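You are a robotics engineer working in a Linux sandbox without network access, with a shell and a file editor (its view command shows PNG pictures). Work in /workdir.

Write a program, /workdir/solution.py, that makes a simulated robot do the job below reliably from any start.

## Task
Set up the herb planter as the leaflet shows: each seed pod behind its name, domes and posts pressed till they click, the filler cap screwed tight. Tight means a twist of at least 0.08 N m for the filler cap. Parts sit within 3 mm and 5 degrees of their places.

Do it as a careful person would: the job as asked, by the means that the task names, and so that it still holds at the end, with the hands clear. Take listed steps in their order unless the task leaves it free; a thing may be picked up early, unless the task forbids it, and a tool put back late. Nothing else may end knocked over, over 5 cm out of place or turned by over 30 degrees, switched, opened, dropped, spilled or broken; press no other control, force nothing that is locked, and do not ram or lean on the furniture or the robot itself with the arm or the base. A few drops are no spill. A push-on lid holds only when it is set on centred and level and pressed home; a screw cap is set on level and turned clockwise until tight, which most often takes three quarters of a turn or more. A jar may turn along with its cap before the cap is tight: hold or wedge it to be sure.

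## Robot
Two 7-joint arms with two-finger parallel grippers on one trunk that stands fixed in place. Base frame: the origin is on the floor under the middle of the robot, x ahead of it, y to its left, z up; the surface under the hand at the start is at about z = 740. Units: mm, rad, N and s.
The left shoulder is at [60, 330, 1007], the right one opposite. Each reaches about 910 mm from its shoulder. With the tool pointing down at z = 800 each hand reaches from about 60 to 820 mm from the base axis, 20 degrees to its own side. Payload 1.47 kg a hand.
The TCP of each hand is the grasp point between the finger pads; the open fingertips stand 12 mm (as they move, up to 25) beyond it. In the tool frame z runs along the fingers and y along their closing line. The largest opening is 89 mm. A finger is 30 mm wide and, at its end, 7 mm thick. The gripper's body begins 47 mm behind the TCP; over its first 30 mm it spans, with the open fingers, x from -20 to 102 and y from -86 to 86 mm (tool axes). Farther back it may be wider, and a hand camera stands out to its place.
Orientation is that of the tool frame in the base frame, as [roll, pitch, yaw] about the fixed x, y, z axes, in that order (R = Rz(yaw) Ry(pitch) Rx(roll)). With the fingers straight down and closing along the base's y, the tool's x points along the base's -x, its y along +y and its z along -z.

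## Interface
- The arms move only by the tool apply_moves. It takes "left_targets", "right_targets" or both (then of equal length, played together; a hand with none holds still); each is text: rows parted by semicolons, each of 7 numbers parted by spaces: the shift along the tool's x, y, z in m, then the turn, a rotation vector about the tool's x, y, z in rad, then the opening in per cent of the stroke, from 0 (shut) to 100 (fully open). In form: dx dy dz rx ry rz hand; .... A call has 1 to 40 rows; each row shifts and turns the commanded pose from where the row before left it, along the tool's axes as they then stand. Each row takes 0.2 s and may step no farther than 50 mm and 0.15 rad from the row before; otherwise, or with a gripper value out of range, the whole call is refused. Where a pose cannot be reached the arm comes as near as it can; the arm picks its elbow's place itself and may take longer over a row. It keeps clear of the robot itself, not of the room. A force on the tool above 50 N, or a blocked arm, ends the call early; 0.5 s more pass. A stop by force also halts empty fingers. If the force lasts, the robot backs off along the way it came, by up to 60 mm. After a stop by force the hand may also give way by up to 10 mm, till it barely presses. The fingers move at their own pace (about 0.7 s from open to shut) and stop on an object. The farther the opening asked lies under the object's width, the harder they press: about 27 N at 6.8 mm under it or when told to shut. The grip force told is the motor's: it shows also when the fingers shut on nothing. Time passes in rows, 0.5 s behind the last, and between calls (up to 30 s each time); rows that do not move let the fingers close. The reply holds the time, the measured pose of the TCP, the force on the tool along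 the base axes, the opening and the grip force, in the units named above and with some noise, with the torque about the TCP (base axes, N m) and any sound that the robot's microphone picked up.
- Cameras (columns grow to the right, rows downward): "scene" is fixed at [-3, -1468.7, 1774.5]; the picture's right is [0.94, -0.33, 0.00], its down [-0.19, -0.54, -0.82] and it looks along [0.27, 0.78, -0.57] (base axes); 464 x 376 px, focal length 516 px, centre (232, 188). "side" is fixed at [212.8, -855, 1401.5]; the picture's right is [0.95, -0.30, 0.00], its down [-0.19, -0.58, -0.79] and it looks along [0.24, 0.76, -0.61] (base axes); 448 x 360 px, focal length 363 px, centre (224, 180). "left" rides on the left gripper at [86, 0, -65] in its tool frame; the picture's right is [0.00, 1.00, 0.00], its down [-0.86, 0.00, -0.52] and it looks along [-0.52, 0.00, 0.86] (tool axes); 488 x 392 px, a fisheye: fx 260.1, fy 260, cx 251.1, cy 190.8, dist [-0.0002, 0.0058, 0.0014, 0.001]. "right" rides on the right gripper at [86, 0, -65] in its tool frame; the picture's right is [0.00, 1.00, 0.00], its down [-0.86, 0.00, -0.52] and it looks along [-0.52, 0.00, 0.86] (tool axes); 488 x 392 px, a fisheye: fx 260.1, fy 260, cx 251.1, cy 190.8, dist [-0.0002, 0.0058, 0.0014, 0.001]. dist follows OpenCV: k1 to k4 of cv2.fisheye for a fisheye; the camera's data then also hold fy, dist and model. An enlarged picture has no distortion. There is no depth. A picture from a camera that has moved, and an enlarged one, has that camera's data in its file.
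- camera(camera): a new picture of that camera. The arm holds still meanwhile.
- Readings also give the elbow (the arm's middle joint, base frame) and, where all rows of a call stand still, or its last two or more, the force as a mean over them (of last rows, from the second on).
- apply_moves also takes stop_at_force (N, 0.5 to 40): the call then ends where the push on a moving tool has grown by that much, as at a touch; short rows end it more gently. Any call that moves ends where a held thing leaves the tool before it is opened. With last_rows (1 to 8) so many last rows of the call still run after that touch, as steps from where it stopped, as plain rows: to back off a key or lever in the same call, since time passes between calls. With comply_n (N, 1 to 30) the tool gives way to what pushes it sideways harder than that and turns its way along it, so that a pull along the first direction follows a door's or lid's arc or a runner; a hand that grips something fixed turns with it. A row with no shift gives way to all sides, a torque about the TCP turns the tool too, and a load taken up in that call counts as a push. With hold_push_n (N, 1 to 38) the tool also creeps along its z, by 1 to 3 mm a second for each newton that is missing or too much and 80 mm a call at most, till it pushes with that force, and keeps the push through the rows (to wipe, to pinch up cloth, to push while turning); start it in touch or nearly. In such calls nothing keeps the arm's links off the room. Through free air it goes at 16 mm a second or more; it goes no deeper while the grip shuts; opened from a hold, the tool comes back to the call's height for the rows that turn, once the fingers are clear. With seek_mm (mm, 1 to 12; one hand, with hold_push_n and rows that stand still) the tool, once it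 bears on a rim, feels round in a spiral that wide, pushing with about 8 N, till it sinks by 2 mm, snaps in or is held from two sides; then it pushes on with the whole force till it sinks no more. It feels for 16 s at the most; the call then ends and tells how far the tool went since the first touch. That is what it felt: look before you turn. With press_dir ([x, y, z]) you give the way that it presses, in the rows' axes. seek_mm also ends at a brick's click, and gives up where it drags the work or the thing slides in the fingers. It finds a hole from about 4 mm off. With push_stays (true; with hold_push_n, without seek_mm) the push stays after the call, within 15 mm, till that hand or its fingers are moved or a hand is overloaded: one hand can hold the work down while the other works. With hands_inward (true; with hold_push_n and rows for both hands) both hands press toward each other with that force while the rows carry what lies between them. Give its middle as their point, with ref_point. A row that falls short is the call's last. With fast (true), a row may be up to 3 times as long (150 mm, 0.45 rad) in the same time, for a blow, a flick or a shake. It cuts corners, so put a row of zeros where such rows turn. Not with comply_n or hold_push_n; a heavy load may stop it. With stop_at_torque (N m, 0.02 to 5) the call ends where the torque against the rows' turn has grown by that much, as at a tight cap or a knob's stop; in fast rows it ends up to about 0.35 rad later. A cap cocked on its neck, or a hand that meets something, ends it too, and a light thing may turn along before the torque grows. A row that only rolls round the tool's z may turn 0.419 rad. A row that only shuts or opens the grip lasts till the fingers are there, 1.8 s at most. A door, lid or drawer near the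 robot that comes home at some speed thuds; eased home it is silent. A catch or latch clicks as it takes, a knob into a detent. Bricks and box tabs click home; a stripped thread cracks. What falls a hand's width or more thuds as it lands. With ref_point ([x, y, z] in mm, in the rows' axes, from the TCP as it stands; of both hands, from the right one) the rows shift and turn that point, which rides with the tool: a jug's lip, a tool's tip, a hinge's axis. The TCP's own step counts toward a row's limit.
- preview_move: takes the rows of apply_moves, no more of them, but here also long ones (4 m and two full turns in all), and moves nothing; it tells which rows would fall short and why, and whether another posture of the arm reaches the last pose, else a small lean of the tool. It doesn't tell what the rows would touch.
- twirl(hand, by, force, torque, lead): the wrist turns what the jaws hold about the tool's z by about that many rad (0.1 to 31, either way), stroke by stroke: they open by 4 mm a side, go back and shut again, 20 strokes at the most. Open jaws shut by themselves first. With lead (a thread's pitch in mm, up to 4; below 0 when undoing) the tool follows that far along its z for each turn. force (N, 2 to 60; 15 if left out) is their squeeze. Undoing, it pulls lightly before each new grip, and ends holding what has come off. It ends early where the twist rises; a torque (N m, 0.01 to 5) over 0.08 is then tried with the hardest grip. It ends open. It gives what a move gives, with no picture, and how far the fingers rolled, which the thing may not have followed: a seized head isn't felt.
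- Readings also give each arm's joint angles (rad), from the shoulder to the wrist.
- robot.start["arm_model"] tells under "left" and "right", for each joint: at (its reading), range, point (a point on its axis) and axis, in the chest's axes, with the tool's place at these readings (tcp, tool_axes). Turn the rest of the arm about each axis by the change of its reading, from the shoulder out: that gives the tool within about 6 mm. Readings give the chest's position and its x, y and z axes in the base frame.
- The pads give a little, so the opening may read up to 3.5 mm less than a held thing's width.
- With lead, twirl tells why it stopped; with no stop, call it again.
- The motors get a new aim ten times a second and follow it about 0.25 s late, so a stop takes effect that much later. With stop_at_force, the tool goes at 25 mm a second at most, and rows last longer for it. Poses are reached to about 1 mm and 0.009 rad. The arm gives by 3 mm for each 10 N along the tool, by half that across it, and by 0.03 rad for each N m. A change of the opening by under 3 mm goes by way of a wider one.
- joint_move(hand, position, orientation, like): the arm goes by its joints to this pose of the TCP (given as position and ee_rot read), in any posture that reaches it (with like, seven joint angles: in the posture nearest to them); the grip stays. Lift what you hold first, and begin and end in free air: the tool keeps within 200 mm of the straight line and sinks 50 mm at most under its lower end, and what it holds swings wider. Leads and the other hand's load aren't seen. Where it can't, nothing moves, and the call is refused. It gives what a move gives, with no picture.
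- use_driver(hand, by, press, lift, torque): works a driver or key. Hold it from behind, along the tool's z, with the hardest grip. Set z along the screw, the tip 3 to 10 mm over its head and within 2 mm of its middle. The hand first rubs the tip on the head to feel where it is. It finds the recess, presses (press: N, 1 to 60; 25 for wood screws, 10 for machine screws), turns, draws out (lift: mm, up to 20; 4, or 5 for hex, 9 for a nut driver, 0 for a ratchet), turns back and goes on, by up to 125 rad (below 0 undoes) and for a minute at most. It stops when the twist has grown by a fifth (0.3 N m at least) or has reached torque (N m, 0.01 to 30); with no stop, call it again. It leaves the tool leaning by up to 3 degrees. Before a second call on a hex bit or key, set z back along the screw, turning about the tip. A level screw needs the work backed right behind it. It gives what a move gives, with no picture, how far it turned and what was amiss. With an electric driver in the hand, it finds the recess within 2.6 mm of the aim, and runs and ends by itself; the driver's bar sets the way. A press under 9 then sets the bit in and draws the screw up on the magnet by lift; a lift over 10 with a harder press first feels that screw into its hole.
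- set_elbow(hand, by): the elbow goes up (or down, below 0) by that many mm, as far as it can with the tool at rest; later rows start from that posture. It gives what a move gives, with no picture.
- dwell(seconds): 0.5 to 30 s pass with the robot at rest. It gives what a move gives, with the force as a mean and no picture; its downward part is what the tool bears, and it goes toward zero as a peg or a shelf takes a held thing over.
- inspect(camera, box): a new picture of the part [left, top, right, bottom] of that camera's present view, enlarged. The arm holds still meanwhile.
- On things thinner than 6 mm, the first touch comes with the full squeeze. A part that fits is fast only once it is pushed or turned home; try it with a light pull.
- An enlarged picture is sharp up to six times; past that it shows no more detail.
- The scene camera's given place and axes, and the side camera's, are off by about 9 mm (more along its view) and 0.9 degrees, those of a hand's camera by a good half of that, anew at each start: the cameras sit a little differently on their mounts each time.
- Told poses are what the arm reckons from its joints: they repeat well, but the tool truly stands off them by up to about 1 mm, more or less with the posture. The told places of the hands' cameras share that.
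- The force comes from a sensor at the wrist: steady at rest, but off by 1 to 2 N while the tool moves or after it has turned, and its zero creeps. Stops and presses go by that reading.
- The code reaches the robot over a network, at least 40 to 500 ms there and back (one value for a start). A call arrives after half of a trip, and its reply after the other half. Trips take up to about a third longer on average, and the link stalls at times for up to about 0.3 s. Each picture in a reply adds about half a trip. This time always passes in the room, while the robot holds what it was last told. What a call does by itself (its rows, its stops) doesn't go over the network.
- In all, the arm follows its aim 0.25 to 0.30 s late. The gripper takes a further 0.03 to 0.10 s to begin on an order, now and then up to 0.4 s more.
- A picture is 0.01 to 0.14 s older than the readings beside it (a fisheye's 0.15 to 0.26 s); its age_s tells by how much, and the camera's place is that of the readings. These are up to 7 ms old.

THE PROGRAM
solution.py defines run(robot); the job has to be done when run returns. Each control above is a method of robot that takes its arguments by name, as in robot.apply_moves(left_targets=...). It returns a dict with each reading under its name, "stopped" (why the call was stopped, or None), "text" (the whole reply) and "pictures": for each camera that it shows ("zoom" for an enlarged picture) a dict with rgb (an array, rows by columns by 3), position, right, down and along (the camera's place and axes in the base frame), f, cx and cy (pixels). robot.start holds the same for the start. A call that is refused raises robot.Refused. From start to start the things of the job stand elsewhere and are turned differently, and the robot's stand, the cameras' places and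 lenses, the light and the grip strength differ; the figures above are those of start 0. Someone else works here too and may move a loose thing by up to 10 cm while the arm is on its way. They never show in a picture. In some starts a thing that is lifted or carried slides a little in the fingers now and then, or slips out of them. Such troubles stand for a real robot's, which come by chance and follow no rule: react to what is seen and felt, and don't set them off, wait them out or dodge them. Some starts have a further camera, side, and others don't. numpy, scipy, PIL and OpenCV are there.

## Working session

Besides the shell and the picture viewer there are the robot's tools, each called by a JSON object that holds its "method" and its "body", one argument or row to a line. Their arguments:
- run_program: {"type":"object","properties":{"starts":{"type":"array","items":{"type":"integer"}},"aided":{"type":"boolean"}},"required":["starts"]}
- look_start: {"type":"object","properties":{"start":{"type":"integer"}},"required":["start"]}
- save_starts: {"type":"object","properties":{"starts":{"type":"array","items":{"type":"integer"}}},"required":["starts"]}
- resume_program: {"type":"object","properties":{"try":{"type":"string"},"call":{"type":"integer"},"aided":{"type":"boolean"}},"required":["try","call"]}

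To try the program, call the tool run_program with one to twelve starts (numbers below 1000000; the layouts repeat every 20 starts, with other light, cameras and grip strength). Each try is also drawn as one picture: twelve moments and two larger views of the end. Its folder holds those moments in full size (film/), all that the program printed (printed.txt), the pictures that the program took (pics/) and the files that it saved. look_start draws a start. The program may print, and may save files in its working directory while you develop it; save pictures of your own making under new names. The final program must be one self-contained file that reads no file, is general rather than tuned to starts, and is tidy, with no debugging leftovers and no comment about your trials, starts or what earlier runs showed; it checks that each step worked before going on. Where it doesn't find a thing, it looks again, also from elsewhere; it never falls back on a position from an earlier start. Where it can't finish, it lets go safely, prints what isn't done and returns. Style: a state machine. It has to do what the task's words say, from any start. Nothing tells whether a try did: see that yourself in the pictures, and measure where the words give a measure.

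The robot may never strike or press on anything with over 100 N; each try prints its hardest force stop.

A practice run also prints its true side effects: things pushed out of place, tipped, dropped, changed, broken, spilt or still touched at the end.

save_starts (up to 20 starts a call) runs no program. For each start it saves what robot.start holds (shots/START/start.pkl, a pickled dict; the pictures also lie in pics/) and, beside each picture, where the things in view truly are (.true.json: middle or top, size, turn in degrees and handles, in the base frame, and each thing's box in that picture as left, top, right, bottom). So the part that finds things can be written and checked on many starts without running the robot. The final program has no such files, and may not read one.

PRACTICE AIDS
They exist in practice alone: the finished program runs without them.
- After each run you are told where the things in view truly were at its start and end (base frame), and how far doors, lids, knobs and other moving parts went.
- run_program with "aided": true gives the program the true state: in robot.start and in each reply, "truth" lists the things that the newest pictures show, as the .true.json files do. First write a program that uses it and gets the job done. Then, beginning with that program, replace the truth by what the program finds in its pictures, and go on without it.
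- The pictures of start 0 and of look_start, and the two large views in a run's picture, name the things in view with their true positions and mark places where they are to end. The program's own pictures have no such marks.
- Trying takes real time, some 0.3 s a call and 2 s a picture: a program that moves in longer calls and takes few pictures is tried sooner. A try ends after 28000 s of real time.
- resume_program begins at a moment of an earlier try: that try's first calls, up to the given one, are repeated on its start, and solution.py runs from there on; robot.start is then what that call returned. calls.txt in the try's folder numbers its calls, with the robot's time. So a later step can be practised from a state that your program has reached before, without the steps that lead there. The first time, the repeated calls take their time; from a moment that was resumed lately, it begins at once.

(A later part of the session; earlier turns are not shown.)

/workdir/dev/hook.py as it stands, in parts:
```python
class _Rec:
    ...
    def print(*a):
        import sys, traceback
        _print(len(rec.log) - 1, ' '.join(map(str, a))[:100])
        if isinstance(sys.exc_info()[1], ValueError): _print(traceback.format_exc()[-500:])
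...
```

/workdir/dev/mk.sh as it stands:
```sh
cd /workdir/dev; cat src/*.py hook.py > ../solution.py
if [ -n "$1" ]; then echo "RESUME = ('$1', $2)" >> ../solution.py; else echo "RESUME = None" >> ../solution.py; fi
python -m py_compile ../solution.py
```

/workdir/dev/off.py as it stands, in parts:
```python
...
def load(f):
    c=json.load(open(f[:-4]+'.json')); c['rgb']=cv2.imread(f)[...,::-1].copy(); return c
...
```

{"method": "run_program", "body": {
  "starts": [48,49,50,51,52,53,54,55,56,57,58,59]
}}

```text
start 48: the program ran to its end; ended at 925 s after 428 calls; force stops 0; side effects: none; picture: runs/020_start48/film.png
truly, at the start (base frame, mm): planter tank middle [435.0, -5.0, 775.0], turned -83.0 degrees; planting deck middle [280.0, 29.0, 748.0], turned -92.0 degrees; net pot middle [472.0, 401.0, 767.0], turned 32.0 degrees; basil seed pod middle [575.0, -274.0, 772.0], turned -94.0 degrees; net pot middle [521.0, 272.0, 767.0], turned 35.0 degrees; sage seed pod middle [472.0, -257.0, 772.0], turned -60.0 degrees; net pot middle [415.0, 300.0, 767.0], turned 149.0 degrees; thyme seed pod middle [562.0, -365.0, 772.0], turned 12.0 degrees; net pot middle [328.0, 300.0, 767.0], turned -88.0 degrees; mint seed pod middle [495.0, -324.0, 772.0], turned -101.0 degrees; net pot middle [337.0, 400.0, 767.0], turned 71.0 degrees; chives seed pod middle [507.0, -377.0, 772.0], turned -92.0 degrees; lamp bar middle [565.0, -51.0, 750.0], turned -94.0 degrees; grow dome middle [284.0, -179.0, 755.0], turned 68.0 degrees; grow dome middle [322.0, -306.0, 755.0], turned -69.0 degrees; grow dome middle [338.0, -435.0, 755.0], turned -84.0 degrees
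truly, at the end (base frame, mm): planter tank middle [434.0, -4.0, 775.0], turned -83.0 degrees; planting deck middle [414.0, -7.0, 802.0], turned -83.0 degrees; net pot middle [415.0, -6.0, 795.0], turned -51.0 degrees; basil seed pod middle [401.0, 113.0, 802.0], turned -42.0 degrees; net pot middle [429.0, -125.0, 795.0], turned 31.0 degrees; sage seed pod middle [408.0, 51.0, 802.0], turned -12.0 degrees; net pot middle [422.0, -66.0, 795.0], turned 142.0 degrees; thyme seed pod middle [414.0, -7.0, 802.0], turned 78.0 degrees; net pot middle [408.0, 52.0, 795.0], turned -129.0 degrees; mint seed pod middle [422.0, -65.0, 802.0], turned -109.0 degrees; net pot middle [401.0, 113.0, 795.0], turned 5.0 degrees; chives seed pod middle [430.0, -126.0, 802.0], turned -11.0 degrees; lamp bar middle [413.0, -7.0, 947.0], turned -83.0 degrees; grow dome middle [408.0, 52.0, 828.0], turned 60.0 degrees; grow dome middle [422.0, -66.0, 828.0], turned -3.0 degrees; grow dome middle [415.0, -6.0, 828.0], turned -3.0 degrees
screw (filler cap): it does not get tight
find (net pot): it is not where it was
The planter is set up.

start 49: the program ran to its end; ended at 875 s after 370 calls; force stops 0; side effects: none; picture: runs/020_start49/film.png
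truly, at the start (base frame, mm): planter tank middle [432.0, -58.0, 775.0], turned -88.0 degrees; planting deck middle [281.0, -103.0, 748.0], turned -96.0 degrees; net pot middle [281.0, 224.0, 767.0], turned -63.0 degrees; basil seed pod middle [554.0, -303.0, 772.0], turned 173.0 degrees; net pot middle [299.0, 137.0, 767.0], turned -83.0 degrees; sage seed pod middle [509.0, -298.0, 772.0], turned -99.0 degrees; net pot middle [367.0, 218.0, 767.0], turned -104.0 degrees; thyme seed pod middle [570.0, -416.0, 772.0], turned -52.0 degrees; net pot middle [334.0, 378.0, 767.0], turned -52.0 degrees; mint seed pod middle [569.0, -361.0, 772.0], turned -30.0 degrees; net pot middle [614.0, 230.0, 767.0], turned 21.0 degrees; chives seed pod middle [513.0, -380.0, 772.0], turned -95.0 degrees; lamp bar middle [546.0, -79.0, 750.0], turned -92.0 degrees; grow dome middle [268.0, -306.0, 755.0], turned -81.0 degrees; grow dome middle [301.0, -382.0, 755.0], turned -84.0 degrees; grow dome middle [278.0, -468.0, 755.0], turned -69.0 degrees
truly, at the end (base frame, mm): planter tank middle [432.0, -58.0, 775.0], turned -88.0 degrees; planting deck middle [412.0, -60.0, 802.0], turned -88.0 degrees; net pot middle [411.0, 1.0, 795.0], turned -111.0 degrees; basil seed pod middle [408.0, 62.0, 802.0], turned -113.0 degrees; net pot middle [417.0, -180.0, 795.0], turned -78.0 degrees; sage seed pod middle [411.0, 2.0, 802.0], turned -39.0 degrees; net pot middle [409.0, 61.0, 795.0], turned -86.0 degrees; thyme seed pod middle [413.0, -59.0, 802.0], turned 51.0 degrees; net pot middle [415.0, -119.0, 795.0], turned -145.0 degrees; mint seed pod middle [415.0, -119.0, 802.0], turned 28.0 degrees; net pot middle [413.0, -59.0, 795.0], turned -38.0 degrees; chives seed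 pod middle [417.0, -181.0, 802.0], turned -35.0 degrees; lamp bar middle [411.0, -60.0, 947.0], turned -88.0 degrees; grow dome middle [417.0, -180.0, 828.0], turned -80.0 degrees; grow dome middle [411.0, 1.0, 828.0], turned -7.0 degrees; grow dome middle [409.0, 61.0, 828.0], turned 37.0 degrees
The planter is set up.

start 50: the program ran to its end; ended at 1278 s after 489 calls; force stops 0; side effects: none; picture: runs/020_start50/film.png
truly, at the start (base frame, mm): planter tank middle [420.0, -117.0, 775.0], turned -90.0 degrees; planting deck middle [301.0, -96.0, 748.0], turned 85.0 degrees; net pot middle [356.0, 250.0, 767.0], turned -179.0 degrees; basil seed pod middle [576.0, -348.0, 772.0], turned -118.0 degrees; net pot middle [616.0, 93.0, 767.0], turned -20.0 degrees; sage seed pod middle [427.0, -354.0, 772.0], turned -61.0 degrees; net pot middle [452.0, 312.0, 767.0], turned -101.0 degrees; thyme seed pod middle [491.0, -336.0, 772.0], turned -84.0 degrees; net pot middle [371.0, 156.0, 767.0], turned -113.0 degrees; mint seed pod middle [574.0, -417.0, 772.0], turned -58.0 degrees; net pot middle [472.0, 214.0, 767.0], turned 145.0 degrees; chives seed pod middle [475.0, -396.0, 772.0], turned -96.0 degrees; lamp bar middle [531.0, -79.0, 750.0], turned -92.0 degrees; grow dome middle [270.0, -359.0, 755.0], turned -89.0 degrees; grow dome middle [304.0, -436.0, 755.0], turned -93.0 degrees; grow dome middle [275.0, -501.0, 755.0], turned -90.0 degrees
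truly, at the end (base frame, mm): planter tank middle [421.0, -118.0, 775.0], turned -90.0 degrees; planting deck middle [400.0, -117.0, 802.0], turned 90.0 degrees; net pot middle [400.0, -56.0, 795.0], turned 108.0 degrees; basil seed pod middle [401.0, 5.0, 802.0], turned -47.0 degrees; net pot middle [401.0, -176.0, 795.0], turned -76.0 degrees; sage seed pod middle [401.0, -55.0, 802.0], turned 3.0 degrees; net pot middle [401.0, -118.0, 795.0], turned 179.0 degrees; thyme seed pod middle [401.0, -118.0, 802.0], turned 4.0 degrees; net pot middle [400.0, 4.0, 795.0], turned -103.0 degrees; mint seed pod middle [402.0, -175.0, 802.0], turned 27.0 degrees; net pot middle [401.0, -237.0, 795.0], turned 156.0 degrees; chives seed pod middle [401.0, -237.0, 802.0], turned -90.0 degrees; lamp bar middle [399.0, -118.0, 947.0], turned 90.0 degrees; grow dome middle [401.0, -237.0, 828.0], turned -90.0 degrees; grow dome middle [401.0, -176.0, 828.0], turned -3.0 degrees; grow dome middle [401.0, -118.0, 828.0], turned -90.0 degrees
pick (net pot): the fingers shut to 0 mm
carry (chives pod): stopped in row 12 (right hand): the held thing left the tool; the commanded pose is now the measured one
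pick (lamp bar): stopped in row 4 (left hand): the held thing left the tool; the commanded pose is now the measured one
The planter is set up.

start 51: the program ran to its end; ended at 763 s after 353 calls; force stops 0; side effects: none; picture: runs/020_start51/film.png
truly, at the start (base frame, mm): planter tank middle [441.0, -97.0, 775.0], turned -92.0 degrees; planting deck middle [304.0, -136.0, 748.0], turned -101.0 degrees; net pot middle [291.0, 102.0, 767.0], turned 67.0 degrees; basil seed pod middle [569.0, -389.0, 772.0], turned 160.0 degrees; net pot middle [688.0, 247.0, 767.0], turned -144.0 degrees; sage seed pod middle [463.0, -339.0, 772.0], turned 116.0 degrees; net pot middle [443.0, 265.0, 767.0], turned -140.0 degrees; thyme seed pod middle [599.0, -449.0, 772.0], turned -99.0 degrees; net pot middle [451.0, 174.0, 767.0], turned 137.0 degrees; mint seed pod middle [486.0, -425.0, 772.0], turned -92.0 degrees; net pot middle [544.0, 329.0, 767.0], turned 95.0 degrees; chives seed pod middle [524.0, -472.0, 772.0], turned -106.0 degrees; lamp bar middle [577.0, -143.0, 750.0], turned 86.0 degrees; grow dome middle [302.0, -359.0, 755.0], turned 68.0 degrees; grow dome middle [308.0, -443.0, 755.0], turned -70.0 degrees; grow dome middle [333.0, -525.0, 755.0], turned -78.0 degrees
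truly, at the end (base frame, mm): planter tank middle [441.0, -97.0, 775.0], turned -92.0 degrees; planting deck middle [421.0, -96.0, 802.0], turned -92.0 degrees; net pot middle [425.0, 25.0, 795.0], turned 77.0 degrees; basil seed pod middle [425.0, 26.0, 802.0], turned -125.0 degrees; net pot middle [420.0, -156.0, 795.0], turned 140.0 degrees; sage seed pod middle [424.0, -35.0, 802.0], turned 176.0 degrees; net pot middle [422.0, -95.0, 795.0], turned 159.0 degrees; thyme seed pod middle [422.0, -96.0, 802.0], turned -23.0 degrees; net pot middle [419.0, -215.0, 795.0], turned 136.0 degrees; mint seed pod middle [420.0, -156.0, 802.0], turned -20.0 degrees; net pot middle [424.0, -35.0, 795.0], turned 19.0 degrees; chives seed pod middle [418.0, -215.0, 802.0], turned -19.0 degrees; lamp bar middle [420.0, -95.0, 947.0], turned 88.0 degrees; grow dome middle [422.0, -95.0, 828.0], turned 127.0 degrees; grow dome middle [424.0, -35.0, 828.0], turned 19.0 degrees; grow dome middle [425.0, 25.0, 828.0], turned 26.0 degrees
The planter is set up.

start 52: the program ran to its end; ended at 887 s after 350 calls; force stops 0; side effects: none; picture: runs/020_start52/film.png
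truly, at the start (base frame, mm): planter tank middle [515.0, -33.0, 775.0], turned -92.0 degrees; planting deck middle [378.0, -45.0, 748.0], turned -87.0 degrees; net pot middle [645.0, 329.0, 767.0], turned -142.0 degrees; basil seed pod middle [699.0, -342.0, 772.0], turned -103.0 degrees; net pot middle [384.0, 365.0, 767.0], turned -81.0 degrees; sage seed pod middle [600.0, -259.0, 772.0], turned -126.0 degrees; net pot middle [375.0, 164.0, 767.0], turned -2.0 degrees; thyme seed pod middle [680.0, -413.0, 772.0], turned 157.0 degrees; net pot middle [540.0, 247.0, 767.0], turned -156.0 degrees; mint seed pod middle [515.0, -381.0, 772.0], turned -68.0 degrees; net pot middle [542.0, 353.0, 767.0], turned -112.0 degrees; chives seed pod middle [589.0, -390.0, 772.0], turned -98.0 degrees; lamp bar middle [671.0, -111.0, 750.0], turned -91.0 degrees; grow dome middle [414.0, -304.0, 755.0], turned 168.0 degrees; grow dome middle [376.0, -392.0, 755.0], turned -111.0 degrees; grow dome middle [368.0, -477.0, 755.0], turned -95.0 degrees
truly, at the end (base frame, mm): planter tank middle [516.0, -33.0, 775.0], turned -92.0 degrees; planting deck middle [496.0, -32.0, 802.0], turned -92.0 degrees; net pot middle [499.0, 28.0, 795.0], turned 152.0 degrees; basil seed pod middle [501.0, 88.0, 802.0], turned -28.0 degrees; net pot middle [493.0, -151.0, 795.0], turned -124.0 degrees; sage seed pod middle [499.0, 29.0, 802.0], turned -87.0 degrees; net pot middle [501.0, 88.0, 795.0], turned 9.0 degrees; thyme seed pod middle [497.0, -31.0, 802.0], turned -133.0 degrees; net pot middle [494.0, -91.0, 795.0], turned 136.0 degrees; mint seed pod middle [495.0, -90.0, 802.0], turned -10.0 degrees; net pot middle [496.0, -31.0, 795.0], turned -168.0 degrees; chives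 seed pod middle [493.0, -151.0, 802.0], turned -27.0 degrees; lamp bar middle [496.0, -32.0, 947.0], turned -92.0 degrees; grow dome middle [499.0, 28.0, 828.0], turned -134.0 degrees; grow dome middle [501.0, 88.0, 828.0], turned -23.0 degrees; grow dome middle [496.0, -31.0, 828.0], turned -7.0 degrees
The planter is set up.

start 53: the program ran to its end; ended at 844 s after 390 calls; force stops 0; side effects: none; picture: runs/020_start53/film.png
truly, at the start (base frame, mm): planter tank middle [402.0, -116.0, 775.0], turned -90.0 degrees; planting deck middle [277.0, -142.0, 748.0], turned -88.0 degrees; net pot middle [281.0, 91.0, 767.0], turned 105.0 degrees; basil seed pod middle [630.0, -370.0, 772.0], turned -76.0 degrees; net pot middle [303.0, 296.0, 767.0], turned -20.0 degrees; sage seed pod middle [549.0, -335.0, 772.0], turned -93.0 degrees; net pot middle [651.0, 209.0, 767.0], turned 159.0 degrees; thyme seed pod middle [560.0, -442.0, 772.0], turned -75.0 degrees; net pot middle [441.0, 273.0, 767.0], turned 165.0 degrees; mint seed pod middle [450.0, -372.0, 772.0], turned -89.0 degrees; net pot middle [385.0, 137.0, 767.0], turned 95.0 degrees; chives seed pod middle [449.0, -480.0, 772.0], turned -56.0 degrees; lamp bar middle [534.0, -106.0, 750.0], turned -86.0 degrees; grow dome middle [269.0, -337.0, 755.0], turned -93.0 degrees; grow dome middle [290.0, -440.0, 755.0], turned -111.0 degrees; grow dome middle [278.0, -554.0, 755.0], turned -85.0 degrees
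truly, at the end (base frame, mm): planter tank middle [401.0, -115.0, 775.0], turned -90.0 degrees; planting deck middle [381.0, -114.0, 802.0], turned -90.0 degrees; net pot middle [382.0, 7.0, 795.0], turned 115.0 degrees; basil seed pod middle [382.0, 6.0, 802.0], turned -4.0 degrees; net pot middle [382.0, -233.0, 795.0], turned -45.0 degrees; sage seed pod middle [382.0, -53.0, 802.0], turned -34.0 degrees; net pot middle [382.0, -113.0, 795.0], turned 101.0 degrees; thyme seed pod middle [383.0, -114.0, 802.0], turned 3.0 degrees; net pot middle [382.0, -175.0, 795.0], turned 104.0 degrees; mint seed pod middle [383.0, -174.0, 802.0], turned -28.0 degrees; net pot middle [382.0, -54.0, 795.0], turned 50.0 degrees; chives seed pod middle [382.0, -233.0, 802.0], turned 42.0 degrees; lamp bar middle [381.0, -115.0, 947.0], turned -90.0 degrees; grow dome middle [382.0, -233.0, 828.0], turned -138.0 degrees; grow dome middle [382.0, -54.0, 828.0], turned -21.0 degrees; grow dome middle [382.0, 7.0, 828.0], turned 65.0 degrees
pick (dome): stopped in row 4 (right hand): the held thing left the tool; the commanded pose is now the measured one
The planter is set up.

start 54: the program ran to its end; ended at 768 s after 352 calls; force stops 0; side effects: none; picture: runs/020_start54/film.png
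truly, at the start (base frame, mm): planter tank middle [586.0, 14.0, 775.0], turned -90.0 degrees; planting deck middle [468.0, 13.0, 748.0], turned -96.0 degrees; net pot middle [444.0, 293.0, 767.0], turned 134.0 degrees; basil seed pod middle [581.0, -328.0, 772.0], turned -108.0 degrees; net pot middle [450.0, 426.0, 767.0], turned -100.0 degrees; sage seed pod middle [689.0, -271.0, 772.0], turned -109.0 degrees; net pot middle [636.0, 267.0, 767.0], turned -80.0 degrees; thyme seed pod middle [759.0, -353.0, 772.0], turned -94.0 degrees; net pot middle [548.0, 357.0, 767.0], turned 121.0 degrees; mint seed pod middle [705.0, -333.0, 772.0], turned -81.0 degrees; net pot middle [772.0, 360.0, 767.0], turned 130.0 degrees; chives seed pod middle [670.0, -401.0, 772.0], turned -125.0 degrees; lamp bar middle [713.0, -1.0, 750.0], turned -95.0 degrees; grow dome middle [490.0, -190.0, 755.0], turned -88.0 degrees; grow dome middle [443.0, -255.0, 755.0], turned 88.0 degrees; grow dome middle [436.0, -466.0, 755.0], turned 13.0 degrees
truly, at the end (base frame, mm): planter tank middle [586.0, 13.0, 775.0], turned -90.0 degrees; planting deck middle [566.0, 14.0, 802.0], turned -90.0 degrees; net pot middle [567.0, 14.0, 795.0], turned 77.0 degrees; basil seed pod middle [567.0, 135.0, 802.0], turned -46.0 degrees; net pot middle [567.0, 134.0, 795.0], turned -172.0 degrees; sage seed pod middle [567.0, 74.0, 802.0], turned -49.0 degrees; net pot middle [567.0, -46.0, 795.0], turned -136.0 degrees; thyme seed pod middle [566.0, 15.0, 802.0], turned -36.0 degrees; net pot middle [567.0, 75.0, 795.0], turned 60.0 degrees; mint seed pod middle [567.0, -45.0, 802.0], turned -19.0 degrees; net pot middle [567.0, -105.0, 795.0], turned 86.0 degrees; chives seed pod middle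 [567.0, -106.0, 802.0], turned -48.0 degrees; lamp bar middle [566.0, 13.0, 947.0], turned -90.0 degrees; grow dome middle [567.0, 134.0, 828.0], turned -147.0 degrees; grow dome middle [567.0, 75.0, 828.0], turned 134.0 degrees; grow dome middle [567.0, -46.0, 828.0], turned 88.0 degrees
The planter is set up.

start 55: the program ran to its end; ended at 923 s after 402 calls; force stops 0; side effects: none; picture: runs/020_start55/film.png
truly, at the start (base frame, mm): planter tank middle [425.0, -3.0, 775.0], turned -86.0 degrees; planting deck middle [280.0, -87.0, 748.0], turned -89.0 degrees; net pot middle [281.0, 382.0, 767.0], turned -48.0 degrees; basil seed pod middle [489.0, -229.0, 772.0], turned -33.0 degrees; net pot middle [427.0, 357.0, 767.0], turned 20.0 degrees; sage seed pod middle [454.0, -298.0, 772.0], turned 7.0 degrees; net pot middle [636.0, 227.0, 767.0], turned 55.0 degrees; thyme seed pod middle [632.0, -383.0, 772.0], turned -52.0 degrees; net pot middle [353.0, 258.0, 767.0], turned -98.0 degrees; mint seed pod middle [543.0, -345.0, 772.0], turned -104.0 degrees; net pot middle [714.0, 214.0, 767.0], turned -109.0 degrees; chives seed pod middle [536.0, -427.0, 772.0], turned -6.0 degrees; lamp bar middle [554.0, -79.0, 750.0], turned -90.0 degrees; grow dome middle [284.0, -317.0, 755.0], turned 180.0 degrees; grow dome middle [307.0, -387.0, 755.0], turned -115.0 degrees; grow dome middle [332.0, -493.0, 755.0], turned -128.0 degrees
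truly, at the end (base frame, mm): planter tank middle [425.0, -2.0, 775.0], turned -86.0 degrees; planting deck middle [405.0, -3.0, 802.0], turned -86.0 degrees; net pot middle [400.0, 58.0, 795.0], turned -135.0 degrees; basil seed pod middle [397.0, 118.0, 802.0], turned 30.0 degrees; net pot middle [405.0, -2.0, 795.0], turned -50.0 degrees; sage seed pod middle [400.0, 58.0, 802.0], turned 88.0 degrees; net pot middle [410.0, -62.0, 795.0], turned 1.0 degrees; thyme seed pod middle [405.0, -2.0, 802.0], turned 10.0 degrees; net pot middle [397.0, 118.0, 795.0], turned -78.0 degrees; mint seed pod middle [410.0, -63.0, 802.0], turned -38.0 degrees; net pot middle [414.0, -122.0, 795.0], turned -136.0 degrees; chives seed pod middle [414.0, -123.0, 802.0], turned 90.0 degrees; lamp bar middle [404.0, -5.0, 947.0], turned -86.0 degrees; grow dome middle [414.0, -122.0, 828.0], turned 154.0 degrees; grow dome middle [405.0, -2.0, 828.0], turned -20.0 degrees; grow dome middle [397.0, 118.0, 828.0], turned -19.0 degrees
pick (deck): the hand met something
The planter is set up.

start 56: the program ran to its end; ended at 889 s after 352 calls; force stops 0; side effects: none; picture: runs/020_start56/film.png
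truly, at the start (base frame, mm): planter tank middle [466.0, -10.0, 775.0], turned -90.0 degrees; planting deck middle [331.0, -23.0, 748.0], turned -91.0 degrees; net pot middle [279.0, 210.0, 767.0], turned -157.0 degrees; basil seed pod middle [612.0, -212.0, 772.0], turned -65.0 degrees; net pot middle [426.0, 331.0, 767.0], turned -129.0 degrees; sage seed pod middle [553.0, -233.0, 772.0], turned 156.0 degrees; net pot middle [442.0, 416.0, 767.0], turned -56.0 degrees; thyme seed pod middle [691.0, -321.0, 772.0], turned -73.0 degrees; net pot middle [404.0, 244.0, 767.0], turned 84.0 degrees; mint seed pod middle [569.0, -282.0, 772.0], turned 165.0 degrees; net pot middle [599.0, 430.0, 767.0], turned 142.0 degrees; chives seed pod middle [524.0, -340.0, 772.0], turned -89.0 degrees; lamp bar middle [592.0, 11.0, 750.0], turned -94.0 degrees; grow dome middle [363.0, -257.0, 755.0], turned -84.0 degrees; grow dome middle [311.0, -333.0, 755.0], turned -94.0 degrees; grow dome middle [379.0, -462.0, 755.0], turned -114.0 degrees
truly, at the end (base frame, mm): planter tank middle [467.0, -10.0, 775.0], turned -90.0 degrees; planting deck middle [446.0, -10.0, 802.0], turned -90.0 degrees; net pot middle [447.0, 111.0, 795.0], turned -156.0 degrees; basil seed pod middle [447.0, 110.0, 802.0], turned -3.0 degrees; net pot middle [447.0, 51.0, 795.0], turned 170.0 degrees; sage seed pod middle [448.0, 51.0, 802.0], turned -84.0 degrees; net pot middle [447.0, -69.0, 795.0], turned -148.0 degrees; thyme seed pod middle [447.0, -10.0, 802.0], turned -17.0 degrees; net pot middle [447.0, -10.0, 795.0], turned 41.0 degrees; mint seed pod middle [447.0, -69.0, 802.0], turned -132.0 degrees; net pot middle [447.0, -130.0, 795.0], turned 82.0 degrees; chives seed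 pod middle [447.0, -129.0, 802.0], turned -44.0 degrees; lamp bar middle [446.0, -10.0, 947.0], turned -90.0 degrees; grow dome middle [447.0, -10.0, 828.0], turned -40.0 degrees; grow dome middle [447.0, 51.0, 828.0], turned -20.0 degrees; grow dome middle [447.0, -69.0, 828.0], turned -25.0 degrees
The planter is set up.

start 57: the program ran to its end; ended at 749 s after 351 calls; force stops 0; side effects: none; picture: runs/020_start57/film.png
truly, at the start (base frame, mm): planter tank middle [593.0, -6.0, 775.0], turned -86.0 degrees; planting deck middle [423.0, -48.0, 748.0], turned -93.0 degrees; net pot middle [508.0, 286.0, 767.0], turned 149.0 degrees; basil seed pod middle [740.0, -291.0, 772.0], turned -102.0 degrees; net pot middle [623.0, 250.0, 767.0], turned -175.0 degrees; sage seed pod middle [603.0, -243.0, 772.0], turned -75.0 degrees; net pot middle [611.0, 411.0, 767.0], turned 55.0 degrees; thyme seed pod middle [758.0, -352.0, 772.0], turned -84.0 degrees; net pot middle [690.0, 415.0, 767.0], turned -23.0 degrees; mint seed pod middle [645.0, -322.0, 772.0], turned 51.0 degrees; net pot middle [473.0, 419.0, 767.0], turned 157.0 degrees; chives seed pod middle [669.0, -404.0, 772.0], turned -72.0 degrees; lamp bar middle [712.0, -59.0, 750.0], turned -89.0 degrees; grow dome middle [480.0, -252.0, 755.0], turned -88.0 degrees; grow dome middle [453.0, -343.0, 755.0], turned -92.0 degrees; grow dome middle [553.0, -478.0, 755.0], turned 59.0 degrees
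truly, at the end (base frame, mm): planter tank middle [594.0, -6.0, 775.0], turned -86.0 degrees; planting deck middle [574.0, -7.0, 802.0], turned -86.0 degrees; net pot middle [570.0, 53.0, 795.0], turned 90.0 degrees; basil seed pod middle [565.0, 113.0, 802.0], turned -37.0 degrees; net pot middle [584.0, -126.0, 795.0], turned 133.0 degrees; sage seed pod middle [570.0, 53.0, 802.0], turned -26.0 degrees; net pot middle [574.0, -7.0, 795.0], turned -19.0 degrees; thyme seed pod middle [575.0, -8.0, 802.0], turned -15.0 degrees; net pot middle [579.0, -66.0, 795.0], turned -105.0 degrees; mint seed pod middle [579.0, -66.0, 802.0], turned 118.0 degrees; net pot middle [565.0, 113.0, 795.0], turned 90.0 degrees; chives seed pod middle [584.0, -126.0, 802.0], turned 7.0 degrees; lamp bar middle [573.0, -7.0, 947.0], turned -85.0 degrees; grow dome middle [579.0, -66.0, 828.0], turned -39.0 degrees; grow dome middle [574.0, -7.0, 828.0], turned -28.0 degrees; grow dome middle [570.0, 53.0, 828.0], turned 139.0 degrees
The planter is set up.

start 58: the program ran to its end; ended at 851 s after 353 calls; force stops 0; side effects: none; picture: runs/020_start58/film.png
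truly, at the start (base frame, mm): planter tank middle [558.0, -44.0, 775.0], turned -86.0 degrees; planting deck middle [440.0, -59.0, 748.0], turned -90.0 degrees; net pot middle [502.0, 293.0, 767.0], turned 20.0 degrees; basil seed pod middle [737.0, -331.0, 772.0], turned -124.0 degrees; net pot middle [473.0, 391.0, 767.0], turned 93.0 degrees; sage seed pod middle [636.0, -266.0, 772.0], turned -71.0 degrees; net pot middle [633.0, 355.0, 767.0], turned -4.0 degrees; thyme seed pod middle [694.0, -391.0, 772.0], turned -95.0 degrees; net pot middle [541.0, 214.0, 767.0], turned 55.0 degrees; mint seed pod middle [665.0, -329.0, 772.0], turned -93.0 degrees; net pot middle [717.0, 338.0, 767.0], turned -83.0 degrees; chives seed pod middle [645.0, -444.0, 772.0], turned -58.0 degrees; lamp bar middle [687.0, -40.0, 750.0], turned -89.0 degrees; grow dome middle [467.0, -274.0, 755.0], turned -85.0 degrees; grow dome middle [447.0, -371.0, 755.0], turned -111.0 degrees; grow dome middle [451.0, -492.0, 755.0], turned -128.0 degrees
truly, at the end (base frame, mm): planter tank middle [558.0, -43.0, 775.0], turned -86.0 degrees; planting deck middle [538.0, -44.0, 802.0], turned -86.0 degrees; net pot middle [535.0, 17.0, 795.0], turned -35.0 degrees; basil seed pod middle [530.0, 76.0, 802.0], turned -60.0 degrees; net pot middle [539.0, -44.0, 795.0], turned 3.0 degrees; sage seed pod middle [535.0, 16.0, 802.0], turned -21.0 degrees; net pot middle [530.0, 76.0, 795.0], turned -56.0 degrees; thyme seed pod middle [538.0, -44.0, 802.0], turned -33.0 degrees; net pot middle [543.0, -104.0, 795.0], turned 12.0 degrees; mint seed pod middle [544.0, -104.0, 802.0], turned -30.0 degrees; net pot middle [547.0, -165.0, 795.0], turned -123.0 degrees; chives seed pod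 middle [547.0, -164.0, 802.0], turned 5.0 degrees; lamp bar middle [538.0, -45.0, 947.0], turned -86.0 degrees; grow dome middle [539.0, -44.0, 828.0], turned -36.0 degrees; grow dome middle [535.0, 17.0, 828.0], turned -47.0 degrees; grow dome middle [543.0, -104.0, 828.0], turned -49.0 degrees
The planter is set up.

start 59: the program ran to its end; ended at 875 s after 367 calls; force stops 0; side effects: none; picture: runs/020_start59/film.png
truly, at the start (base frame, mm): planter tank middle [481.0, 34.0, 775.0], turned -95.0 degrees; planting deck middle [320.0, 6.0, 748.0], turned -90.0 degrees; net pot middle [361.0, 398.0, 767.0], turned -94.0 degrees; basil seed pod middle [597.0, -230.0, 772.0], turned -107.0 degrees; net pot middle [592.0, 442.0, 767.0], turned 160.0 degrees; sage seed pod middle [483.0, -213.0, 772.0], turned -100.0 degrees; net pot middle [343.0, 278.0, 767.0], turned 52.0 degrees; thyme seed pod middle [738.0, -273.0, 772.0], turned 148.0 degrees; net pot middle [680.0, 305.0, 767.0], turned -101.0 degrees; mint seed pod middle [537.0, -211.0, 772.0], turned -107.0 degrees; net pot middle [454.0, 350.0, 767.0], turned -67.0 degrees; chives seed pod middle [638.0, -280.0, 772.0], turned -81.0 degrees; lamp bar middle [625.0, 21.0, 750.0], turned -97.0 degrees; grow dome middle [334.0, -208.0, 755.0], turned 173.0 degrees; grow dome middle [319.0, -282.0, 755.0], turned -74.0 degrees; grow dome middle [402.0, -432.0, 755.0], turned -24.0 degrees
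truly, at the end (base frame, mm): planter tank middle [481.0, 35.0, 775.0], turned -96.0 degrees; planting deck middle [461.0, 37.0, 802.0], turned -96.0 degrees; net pot middle [474.0, 158.0, 795.0], turned -172.0 degrees; basil seed pod middle [475.0, 158.0, 802.0], turned -54.0 degrees; net pot middle [450.0, -82.0, 795.0], turned 170.0 degrees; sage seed pod middle [469.0, 98.0, 802.0], turned -45.0 degrees; net pot middle [456.0, -21.0, 795.0], turned 5.0 degrees; thyme seed pod middle [463.0, 37.0, 802.0], turned -144.0 degrees; net pot middle [468.0, 98.0, 795.0], turned -173.0 degrees; mint seed pod middle [456.0, -21.0, 802.0], turned -54.0 degrees; net pot middle [463.0, 37.0, 795.0], turned -136.0 degrees; chives seed pod middle [451.0, -82.0, 802.0], turned -10.0 degrees; lamp bar middle [461.0, 37.0, 947.0], turned -96.0 degrees; grow dome middle [463.0, 37.0, 828.0], turned -147.0 degrees; grow dome middle [456.0, -21.0, 828.0], turned -20.0 degrees; grow dome middle [474.0, 158.0, 828.0], turned 60.0 degrees
screw (filler cap): it does not get tight
The planter is set up.
```

```bash
cd /workdir; ls runs/020_start48 runs/020_start48/film; for s in 48 59; do echo == $s; grep -n "twirl" runs/020_start$s/calls.txt | cut -c1-330; done; echo; sed -n 30,50p runs/020_start48/calls.txt | cut -c1-250; cat dev/a.log dev/b.log
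```

```text
runs/020_start48:
calls.txt
film
film.png
pics
printed.txt
solution.py

runs/020_start48/film:
00_0s.png
01_28s.png
02_82s.png
03_98s.png
04_164s.png
05_233s.png
06_336s.png
07_420s.png
08_525s.png
09_616s.png
10_762s.png
11_925s.png
== 48
43:43 137.2 s twirl
44:44 139.3 s twirl
45:45 141.4 s twirl
46:46 143.6 s twirl
87:87 296.2 s twirl
== 59
43:43 177.1 s twirl
44:44 229.8 s twirl
62:62 316.0 s twirl

30 83.1 s joint_move
31 86.9 s apply_moves
32 87.0 s inspect
33 90.0 s apply_moves
34 91.1 s apply_moves
35 92.7 s apply_moves
36 94.0 s apply_moves
37 95.5 s apply_moves
38 98.2 s apply_moves
39 98.3 s inspect
40 98.8 s inspect
41 100.2 s apply_moves
42 102.2 s apply_moves
43 137.2 s twirl
44 139.3 s twirl
45 141.4 s twirl
46 143.6 s twirl
47 145.1 s dwell
48 146.7 s dwell
49 148.1 s apply_moves
50 151.4 s apply_moves
019_start40 476 6
019_start41 330 5
019_start44 270 3
019_start47 281 3
019_start45 660 9
019_start43 410 3
019_start42 400 8
019_start46 361 6
```

View /workdir/runs/020_start48/film.png

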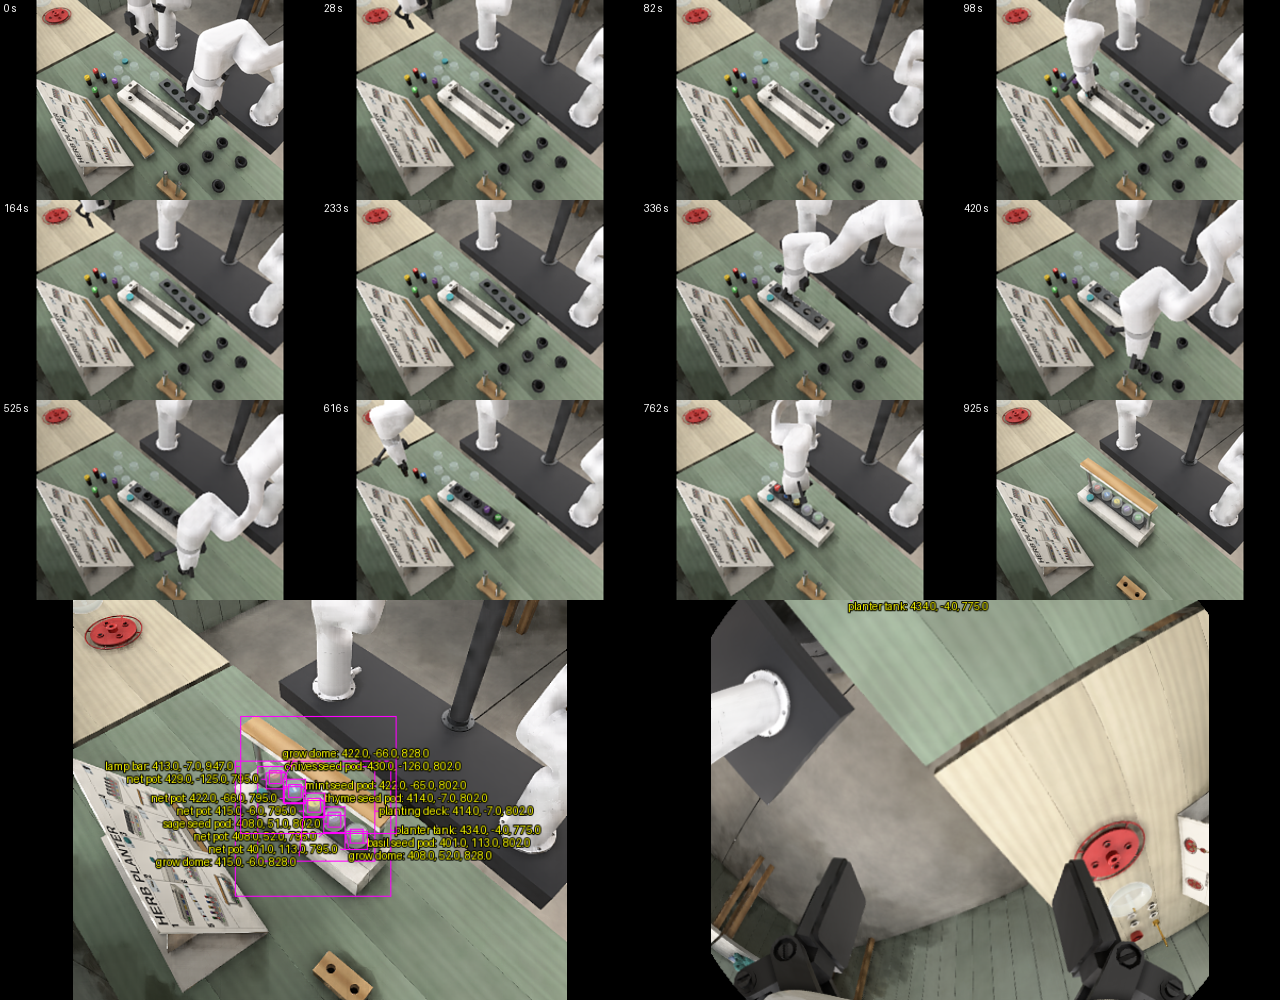

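```bash
cd /workdir; cp solution.py dev/final_020.py; sed -n 36,64p runs/020_start59/calls.txt | tr '\n' ';'; cat > solution.py <<'EOF'
RESUME_ONLY = open('/workdir/dev/mk.sh').read()
def run(robot):
    s = robot.start
    print(s['right_position'], s['right_ee_rot'], s['right_ft_force'], s['right_gripper_width'], s['stopped'])
    for k in range(3):
        r = robot.twirl(hand='right', by=20, force=15, torque=0.13, lead=2.5)
        print('----', r['stopped']); print('\n'.join(l[:300] for l in r['text'].splitlines() if not l.startswith(('left', 'chest', 'right_joint', 'right_elbow'))))
EOF
```

```text
36 95.8 s apply_moves;37 97.2 s apply_moves;38 100.3 s apply_moves;39 100.4 s inspect;40 100.9 s inspect;41 102.4 s apply_moves;42 104.4 s apply_moves;43 177.1 s twirl;44 229.8 s twirl;45 231.4 s dwell;46 233.0 s dwell;47 235.4 s apply_moves;48 240.3 s apply_moves;49 240.3 s camera;50 243.0 s apply_moves;51 243.1 s camera;52 251.2 s apply_moves;53 256.1 s apply_moves;54 256.3 s inspect;55 256.8 s inspect;56 258.1 s apply_moves;57 260.1 s apply_moves;58 261.3 s apply_moves;59 263.0 s apply_moves;60 264.7 s apply_moves;61 265.9 s apply_moves;62 316.0 s twirl;63 317.2 s apply_moves;64 319.0 s apply_moves;
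```

{"method": "resume_program", "body": {
  "try": "020_start48",
  "call": 42
}}

```text
start 48: the program ran to its end; ended at 126 s after 3 calls; force stops 0; side effects: herbs filler is still touched; picture: runs/021_start48/film.png
truly, at the start (base frame, mm): planter tank middle [435.0, -5.0, 775.0], turned -83.0 degrees; planting deck middle [280.0, 29.0, 748.0], turned -92.0 degrees; net pot middle [472.0, 401.0, 767.0], turned 32.0 degrees; basil seed pod middle [575.0, -274.0, 772.0], turned -94.0 degrees; net pot middle [521.0, 272.0, 767.0], turned 35.0 degrees; sage seed pod middle [472.0, -257.0, 772.0], turned -60.0 degrees; net pot middle [415.0, 300.0, 767.0], turned 149.0 degrees; thyme seed pod middle [562.0, -365.0, 772.0], turned 12.0 degrees; net pot middle [328.0, 300.0, 767.0], turned -88.0 degrees; mint seed pod middle [495.0, -324.0, 772.0], turned -101.0 degrees; net pot middle [337.0, 400.0, 767.0], turned 71.0 degrees; chives seed pod middle [507.0, -377.0, 772.0], turned -92.0 degrees; lamp bar middle [565.0, -51.0, 750.0], turned -94.0 degrees; grow dome middle [284.0, -179.0, 755.0], turned 68.0 degrees; grow dome middle [322.0, -306.0, 755.0], turned -69.0 degrees; grow dome middle [338.0, -435.0, 755.0], turned -84.0 degrees
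truly, at the end (base frame, mm): planter tank middle [435.0, -6.0, 775.0], turned -83.0 degrees; planting deck middle [280.0, 29.0, 748.0], turned -92.0 degrees; net pot middle [472.0, 401.0, 767.0], turned 32.0 degrees; basil seed pod middle [575.0, -274.0, 772.0], turned -94.0 degrees; net pot middle [521.0, 272.0, 767.0], turned 35.0 degrees; sage seed pod middle [472.0, -257.0, 772.0], turned -60.0 degrees; net pot middle [415.0, 300.0, 767.0], turned 149.0 degrees; thyme seed pod middle [562.0, -365.0, 772.0], turned 12.0 degrees; net pot middle [328.0, 300.0, 767.0], turned -88.0 degrees; mint seed pod middle [495.0, -324.0, 772.0], turned -101.0 degrees; net pot middle [337.0, 400.0, 767.0], turned 71.0 degrees; chives seed pod middle [507.0, -377.0, 772.0], turned -92.0 degrees; lamp bar middle [565.0, -51.0, 750.0], turned -94.0 degrees; grow dome middle [284.0, -179.0, 755.0], turned 68.0 degrees; grow dome middle [322.0, -306.0, 755.0], turned -69.0 degrees; grow dome middle [338.0, -435.0, 755.0], turned -84.0 degrees
[482.5, -115.1, 836.0] [-3.14, 0.002, -0.142] [0.0, -0.6, -5.1] 34.0 stopped in row 7 (right hand): the force on the tool changed by as much as was asked; the commanded pose now lies on the row's line, as far along as the tool got
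---- the grip shut on nothing
time: 121.3
right_position: [481.9, -115.3, 846.5]
right_ee_rot: [-3.138, 0.003, 0.906]
right_ft_force: [0.0, 0.0, 0.2]
right_mean force: [0.34, 0.09, 1.02]
right_wrist_torque: [0.0, 0.04, 0.0]
right_gripper_width: 0.0
right_grasp_force: 17.1
fingers rolled: 2.094
strokes: 2
stopped: the grip shut on nothing
---- the jaws are shut, and hold nothing
time: 123.4
right_position: [482.0, -115.3, 846.5]
right_ee_rot: [-3.138, 0.003, 0.906]
right_ft_force: [0.0, 0.0, 0.2]
right_mean force: [-0.07, -0.01, 0.21]
right_wrist_torque: [0.01, 0.0, 0.0]
right_gripper_width: 0.0
right_grasp_force: 17.7
fingers rolled: 0.0
strokes: 0
stopped: the jaws are shut, and hold nothing
---- the jaws are shut, and hold nothing
time: 125.5
right_position: [482.0, -115.3, 846.5]
right_ee_rot: [-3.138, 0.003, 0.906]
right_ft_force: [0.0, 0.0, 0.1]
right_mean force: [0.02, -0.04, 0.19]
right_wrist_torque: [0.01, 0.02, 0.0]
right_gripper_width: 0.0
right_grasp_force: 17.1
fingers rolled: 0.0
strokes: 0
stopped: the jaws are shut, and hold nothing
```

{"method": "resume_program", "body": {
  "try": "020_start59",
  "call": 42
}}

```text
start 59: the program ran to its end; ended at 189 s after 3 calls; force stops 0; side effects: none; picture: runs/022_start59/film.png
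truly, at the start (base frame, mm): planter tank middle [481.0, 34.0, 775.0], turned -95.0 degrees; planting deck middle [320.0, 6.0, 748.0], turned -90.0 degrees; net pot middle [361.0, 398.0, 767.0], turned -94.0 degrees; basil seed pod middle [597.0, -230.0, 772.0], turned -107.0 degrees; net pot middle [592.0, 442.0, 767.0], turned 160.0 degrees; sage seed pod middle [483.0, -213.0, 772.0], turned -100.0 degrees; net pot middle [343.0, 278.0, 767.0], turned 52.0 degrees; thyme seed pod middle [738.0, -273.0, 772.0], turned 148.0 degrees; net pot middle [680.0, 305.0, 767.0], turned -101.0 degrees; mint seed pod middle [537.0, -211.0, 772.0], turned -107.0 degrees; net pot middle [454.0, 350.0, 767.0], turned -67.0 degrees; chives seed pod middle [638.0, -280.0, 772.0], turned -81.0 degrees; lamp bar middle [625.0, 21.0, 750.0], turned -97.0 degrees; grow dome middle [334.0, -208.0, 755.0], turned 173.0 degrees; grow dome middle [319.0, -282.0, 755.0], turned -74.0 degrees; grow dome middle [402.0, -432.0, 755.0], turned -24.0 degrees
truly, at the end (base frame, mm): planter tank middle [481.0, 35.0, 775.0], turned -96.0 degrees; planting deck middle [320.0, 6.0, 748.0], turned -90.0 degrees; net pot middle [361.0, 398.0, 767.0], turned -94.0 degrees; basil seed pod middle [597.0, -230.0, 772.0], turned -107.0 degrees; net pot middle [592.0, 442.0, 767.0], turned 160.0 degrees; sage seed pod middle [483.0, -213.0, 772.0], turned -100.0 degrees; net pot middle [343.0, 278.0, 767.0], turned 52.0 degrees; thyme seed pod middle [738.0, -273.0, 772.0], turned 148.0 degrees; net pot middle [680.0, 305.0, 767.0], turned -101.0 degrees; mint seed pod middle [537.0, -211.0, 772.0], turned -107.0 degrees; net pot middle [454.0, 350.0, 767.0], turned -67.0 degrees; chives seed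 pod middle [638.0, -280.0, 772.0], turned -81.0 degrees; lamp bar middle [625.0, 21.0, 750.0], turned -97.0 degrees; grow dome middle [334.0, -208.0, 755.0], turned 173.0 degrees; grow dome middle [319.0, -282.0, 755.0], turned -74.0 degrees; grow dome middle [402.0, -432.0, 755.0], turned -24.0 degrees
[505.3, -83.4, 834.0] [-3.138, 0.0, -0.092] [0.7, 0.6, -2.9] 34.0 stopped in row 7 (right hand): the force on the tool changed by as much as was asked; the commanded pose now lies on the row's line, as far along as the tool got
---- the twist at the wrist rose to the torque asked for
time: 164.8
right_position: [503.5, -82.3, 833.7]
right_ee_rot: [-3.138, 0.005, -1.288]
right_ft_force: [0.2, 0.2, 0.5]
right_mean force: [0.24, 0.25, 0.58]
right_wrist_torque: [-0.04, 0.05, -0.01]
right_gripper_width: 51.1
right_grasp_force: 0.0
fingers rolled: 13.945
strokes: 7
stopped: the twist at the wrist rose to the torque asked for
---- the twist at the wrist rose to the torque asked for
time: 176.6
right_position: [503.6, -82.7, 833.9]
right_ee_rot: [-3.135, 0.007, -1.351]
right_ft_force: [0.6, 0.3, 0.1]
right_mean force: [0.46, 0.22, 0.07]
right_wrist_torque: [-0.05, 0.1, 0.01]
right_gripper_width: 49.1
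right_grasp_force: 0.1
fingers rolled: 0.017
strokes: 2
stopped: the twist at the wrist rose to the torque asked for
---- the twist at the wrist rose to the torque asked for
time: 188.7
right_position: [503.4, -82.8, 834.1]
right_ee_rot: [-3.136, 0.005, -1.433]
right_ft_force: [0.5, 0.0, 0.5]
right_mean force: [0.47, 0.16, 0.34]
right_wrist_torque: [-0.01, 0.11, -0.01]
right_gripper_width: 50.4
right_grasp_force: 0.1
fingers rolled: 0.017
strokes: 2
stopped: the twist at the wrist rose to the torque asked for
```

```bash
cd /workdir/dev; cat > tw.py <<'EOF'
import pickle,glob,sys,numpy as np,gc
for f in sorted(sum([glob.glob('../runs/%s*/log.pkl'%p) for p in sys.argv[1:]],[])):
    log=pickle.load(open(f,'rb'))
    for k,(n,a,r) in enumerate(log):
        if n=='twirl' and not isinstance(r,str):
            h=a['hand']; p=log[k-1][2]
            d=np.subtract(r[h+'_position'],p[h+'_position'])
            print(f[8:19],k,h[0],'z0',p[h+'_position'][2],'F',p[h+'_ft_force'],'d',d.round(1),'rolled',r.get('fingers rolled'),r.get('strokes'),'t %.0f'%(r['time']-p['time']),'w',r[h+'_gripper_width'],'T',r[h+'_wrist_torque'],(r['stopped'] or '')[-22:])
    del log; gc.collect()
EOF
python tw.py 018 016 015 014
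```

```text
016_start1/ 43 r z0 833.9 F [0.3, -0.1, 0.3] d [ 0.   0.  -5.5] rolled 12.27 7 t 58 w 50.7 T [0.03, -0.07, 0.0] o the torque asked for
016_start10 49 r z0 833.4 F [-0.2, -0.1, 0.3] d [ 0.2 -0.8 -5.1] rolled 12.357 7 t 59 w 50.4 T [0.03, 0.0, 0.0] o the torque asked for
016_start11 45 r z0 834.1 F [-0.1, -0.2, 0.1] d [-0.8 -0.3 -6. ] rolled 12.444 7 t 58 w 50.5 T [0.03, -0.11, 0.0] o the torque asked for
016_start2/ 67 r z0 834.4 F [-0.4, -0.1, 0.4] d [-1.1  0.2 -5.8] rolled 12.27 7 t 58 w 50.8 T [-0.01, -0.04, 0.0] o the torque asked for
016_start7/ 42 r z0 835.1 F [0.8, 0.2, -4.9] d [-1.6  0.5 -4.2] rolled 14.626 7 t 62 w 50.7 T [0.03, -0.04, 0.01] o the torque asked for
016_start8/ 54 r z0 834.7 F [0.0, 0.2, 0.4] d [-0.5 -0.3 -5.5] rolled 12.514 7 t 60 w 50.5 T [-0.02, 0.0, 0.01] o the torque asked for
018_start28 43 r z0 834.2 F [0.3, 0.1, 0.5] d [ 0.1  1.  -5.5] rolled 12.444 7 t 59 w 50.8 T [0.09, 0.03, 0.0] o the torque asked for
018_start29 47 r z0 837.0 F [-0.5, -0.9, 0.3] d [-1.3  0.7 -5.2] rolled 12.549 7 t 59 w 50.5 T [-0.03, 0.0, 0.0] o the torque asked for
018_start30 43 r z0 835.0 F [-0.3, 0.1, 0.0] d [-0.6  0.9 -6.4] rolled 12.357 7 t 59 w 50.0 T [-0.01, 0.01, -0.01] o the torque asked for
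018_start31 45 r z0 835.2 F [0.0, -0.2, 0.3] d [-0.5  1.1 -6.1] rolled 12.427 7 t 60 w 50.8 T [0.0, 0.01, 0.0] o the torque asked for
018_start32 44 r z0 835.1 F [0.5, 0.0, -4.9] d [ 0.6  0.4 -6.6] rolled 14.294 7 t 62 w 50.7 T [0.06, 0.05, -0.01] o the torque asked for
018_start33 43 r z0 834.9 F [-0.1, -0.3, -4.7] d [ 0.   0.4 -5.2] rolled 14.137 7 t 60 w 50.9 T [0.12, 0.01, 0.04] o the torque asked for
018_start34 43 r z0 836.3 F [-0.3, 0.0, 0.0] d [-0.3 -0.2 -5. ] rolled 14.137 7 t 61 w 50.9 T [-0.05, 0.1, 0.0] o the torque asked for
018_start35 45 r z0 835.0 F [-0.4, 0.4, 0.3] d [-0.1  0.8 -5.4] rolled 12.409 7 t 59 w 50.9 T [0.0, -0.02, 0.0] o the torque asked for
018_start36 56 r z0 833.4 F [0.0, -0.2, 0.0] d [-0.2  0.  -5.5] rolled 12.514 7 t 59 w 50.7 T [-0.03, 0.02, -0.01] o the torque asked for
018_start37 45 r z0 836.7 F [0.0, -0.1, 0.0] d [-1.4  0.4 -6.9] rolled 14.312 7 t 60 w 50.9 T [-0.01, 0.02, 0.0] o the torque asked for
018_start38 43 r z0 834.4 F [-0.8, -0.5, 0.1] d [ 0.4  0.1 -6.2] rolled 12.462 7 t 58 w 50.0 T [0.03, -0.01, 0.0] o the torque asked for
018_start39 43 r z0 833.7 F [-0.1, 0.0, 0.0] d [-1.   0.2 -5.2] rolled 12.147 7 t 59 w 50.4 T [0.04, -0.02, 0.01] o the torque asked for
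```

```bash
cd /workdir; ls runs/020_start48/pics | sed -n 1,60p | tr '\n' ' '; echo; ls runs/021_start48/film runs/022_start59/film; ls runs | tr '\n' ' '
```

```text
000_left.json 000_left.png 000_right.json 000_right.png 000_scene.json 000_scene.png 000_side.json 000_side.png 004_right.json 004_right.png 006_right.json 006_right.png 009_right.json 009_right.png 011_right.json 011_right.png 014_right.json 014_right.png 016_right.json 016_right.png 019_right.json 019_right.png 023_left.json 023_left.png 025_left.json 025_left.png 028_left.json 028_left.png 030_left.json 030_left.png 033_left.json 033_left.png 035_left.json 035_left.png 041_zoom.json 041_zoom.png 050_zoom.json 050_zoom.png 051_zoom.json 051_zoom.png 066_right.json 066_right.png 068_right.json 068_right.png 070_right.json 070_right.png 073_right.json 073_right.png 077_left.json 077_left.png 080_left.json 080_left.png 082_left.json 082_left.png 084_left.json 084_left.png 088_zoom.json 088_zoom.png 090_zoom.json 090_zoom.png 
runs/021_start48/film:
00_0s.png
01_6s.png
02_13s.png
03_28s.png
04_34s.png
05_41s.png
06_50s.png
07_82s.png
08_87s.png
09_98s.png
10_121s.png
11_126s.png

runs/022_start59/film:
00_0s.png
01_7s.png
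02_20s.png
03_29s.png
04_42s.png
05_49s.png
06_86s.png
07_92s.png
08_102s.png
09_165s.png
10_189s.png
11_189s.png
002_start1 003_start0 004_start0 005_start0 006_start0 007_start0 007_start14 007_start18 007_start4 007_start5 007_start9 008_start0 009_start0 010_start0 011_start0 012_start0 013_start0 013_start1 013_start2 013_start3 013_start6 013_start7 014_start6 015_start6 016_start1 016_start10 016_start11 016_start2 016_start7 016_start8 017_start20 017_start21 017_start22 017_start23 017_start24 017_start25 017_start26 017_start27 018_start28 018_start29 018_start30 018_start31 018_start32 018_start33 018_start34 018_start35 018_start36 018_start37 018_start38 018_start39 019_start40 019_start41 019_start42 019_start43 019_start44 019_start45 019_start46 019_start47 020_start48 020_start49 020_start50 020_start51 020_start52 020_start53 020_start54 020_start55 020_start56 020_start57 020_start58 020_start59 021_start48 022_start59 
```

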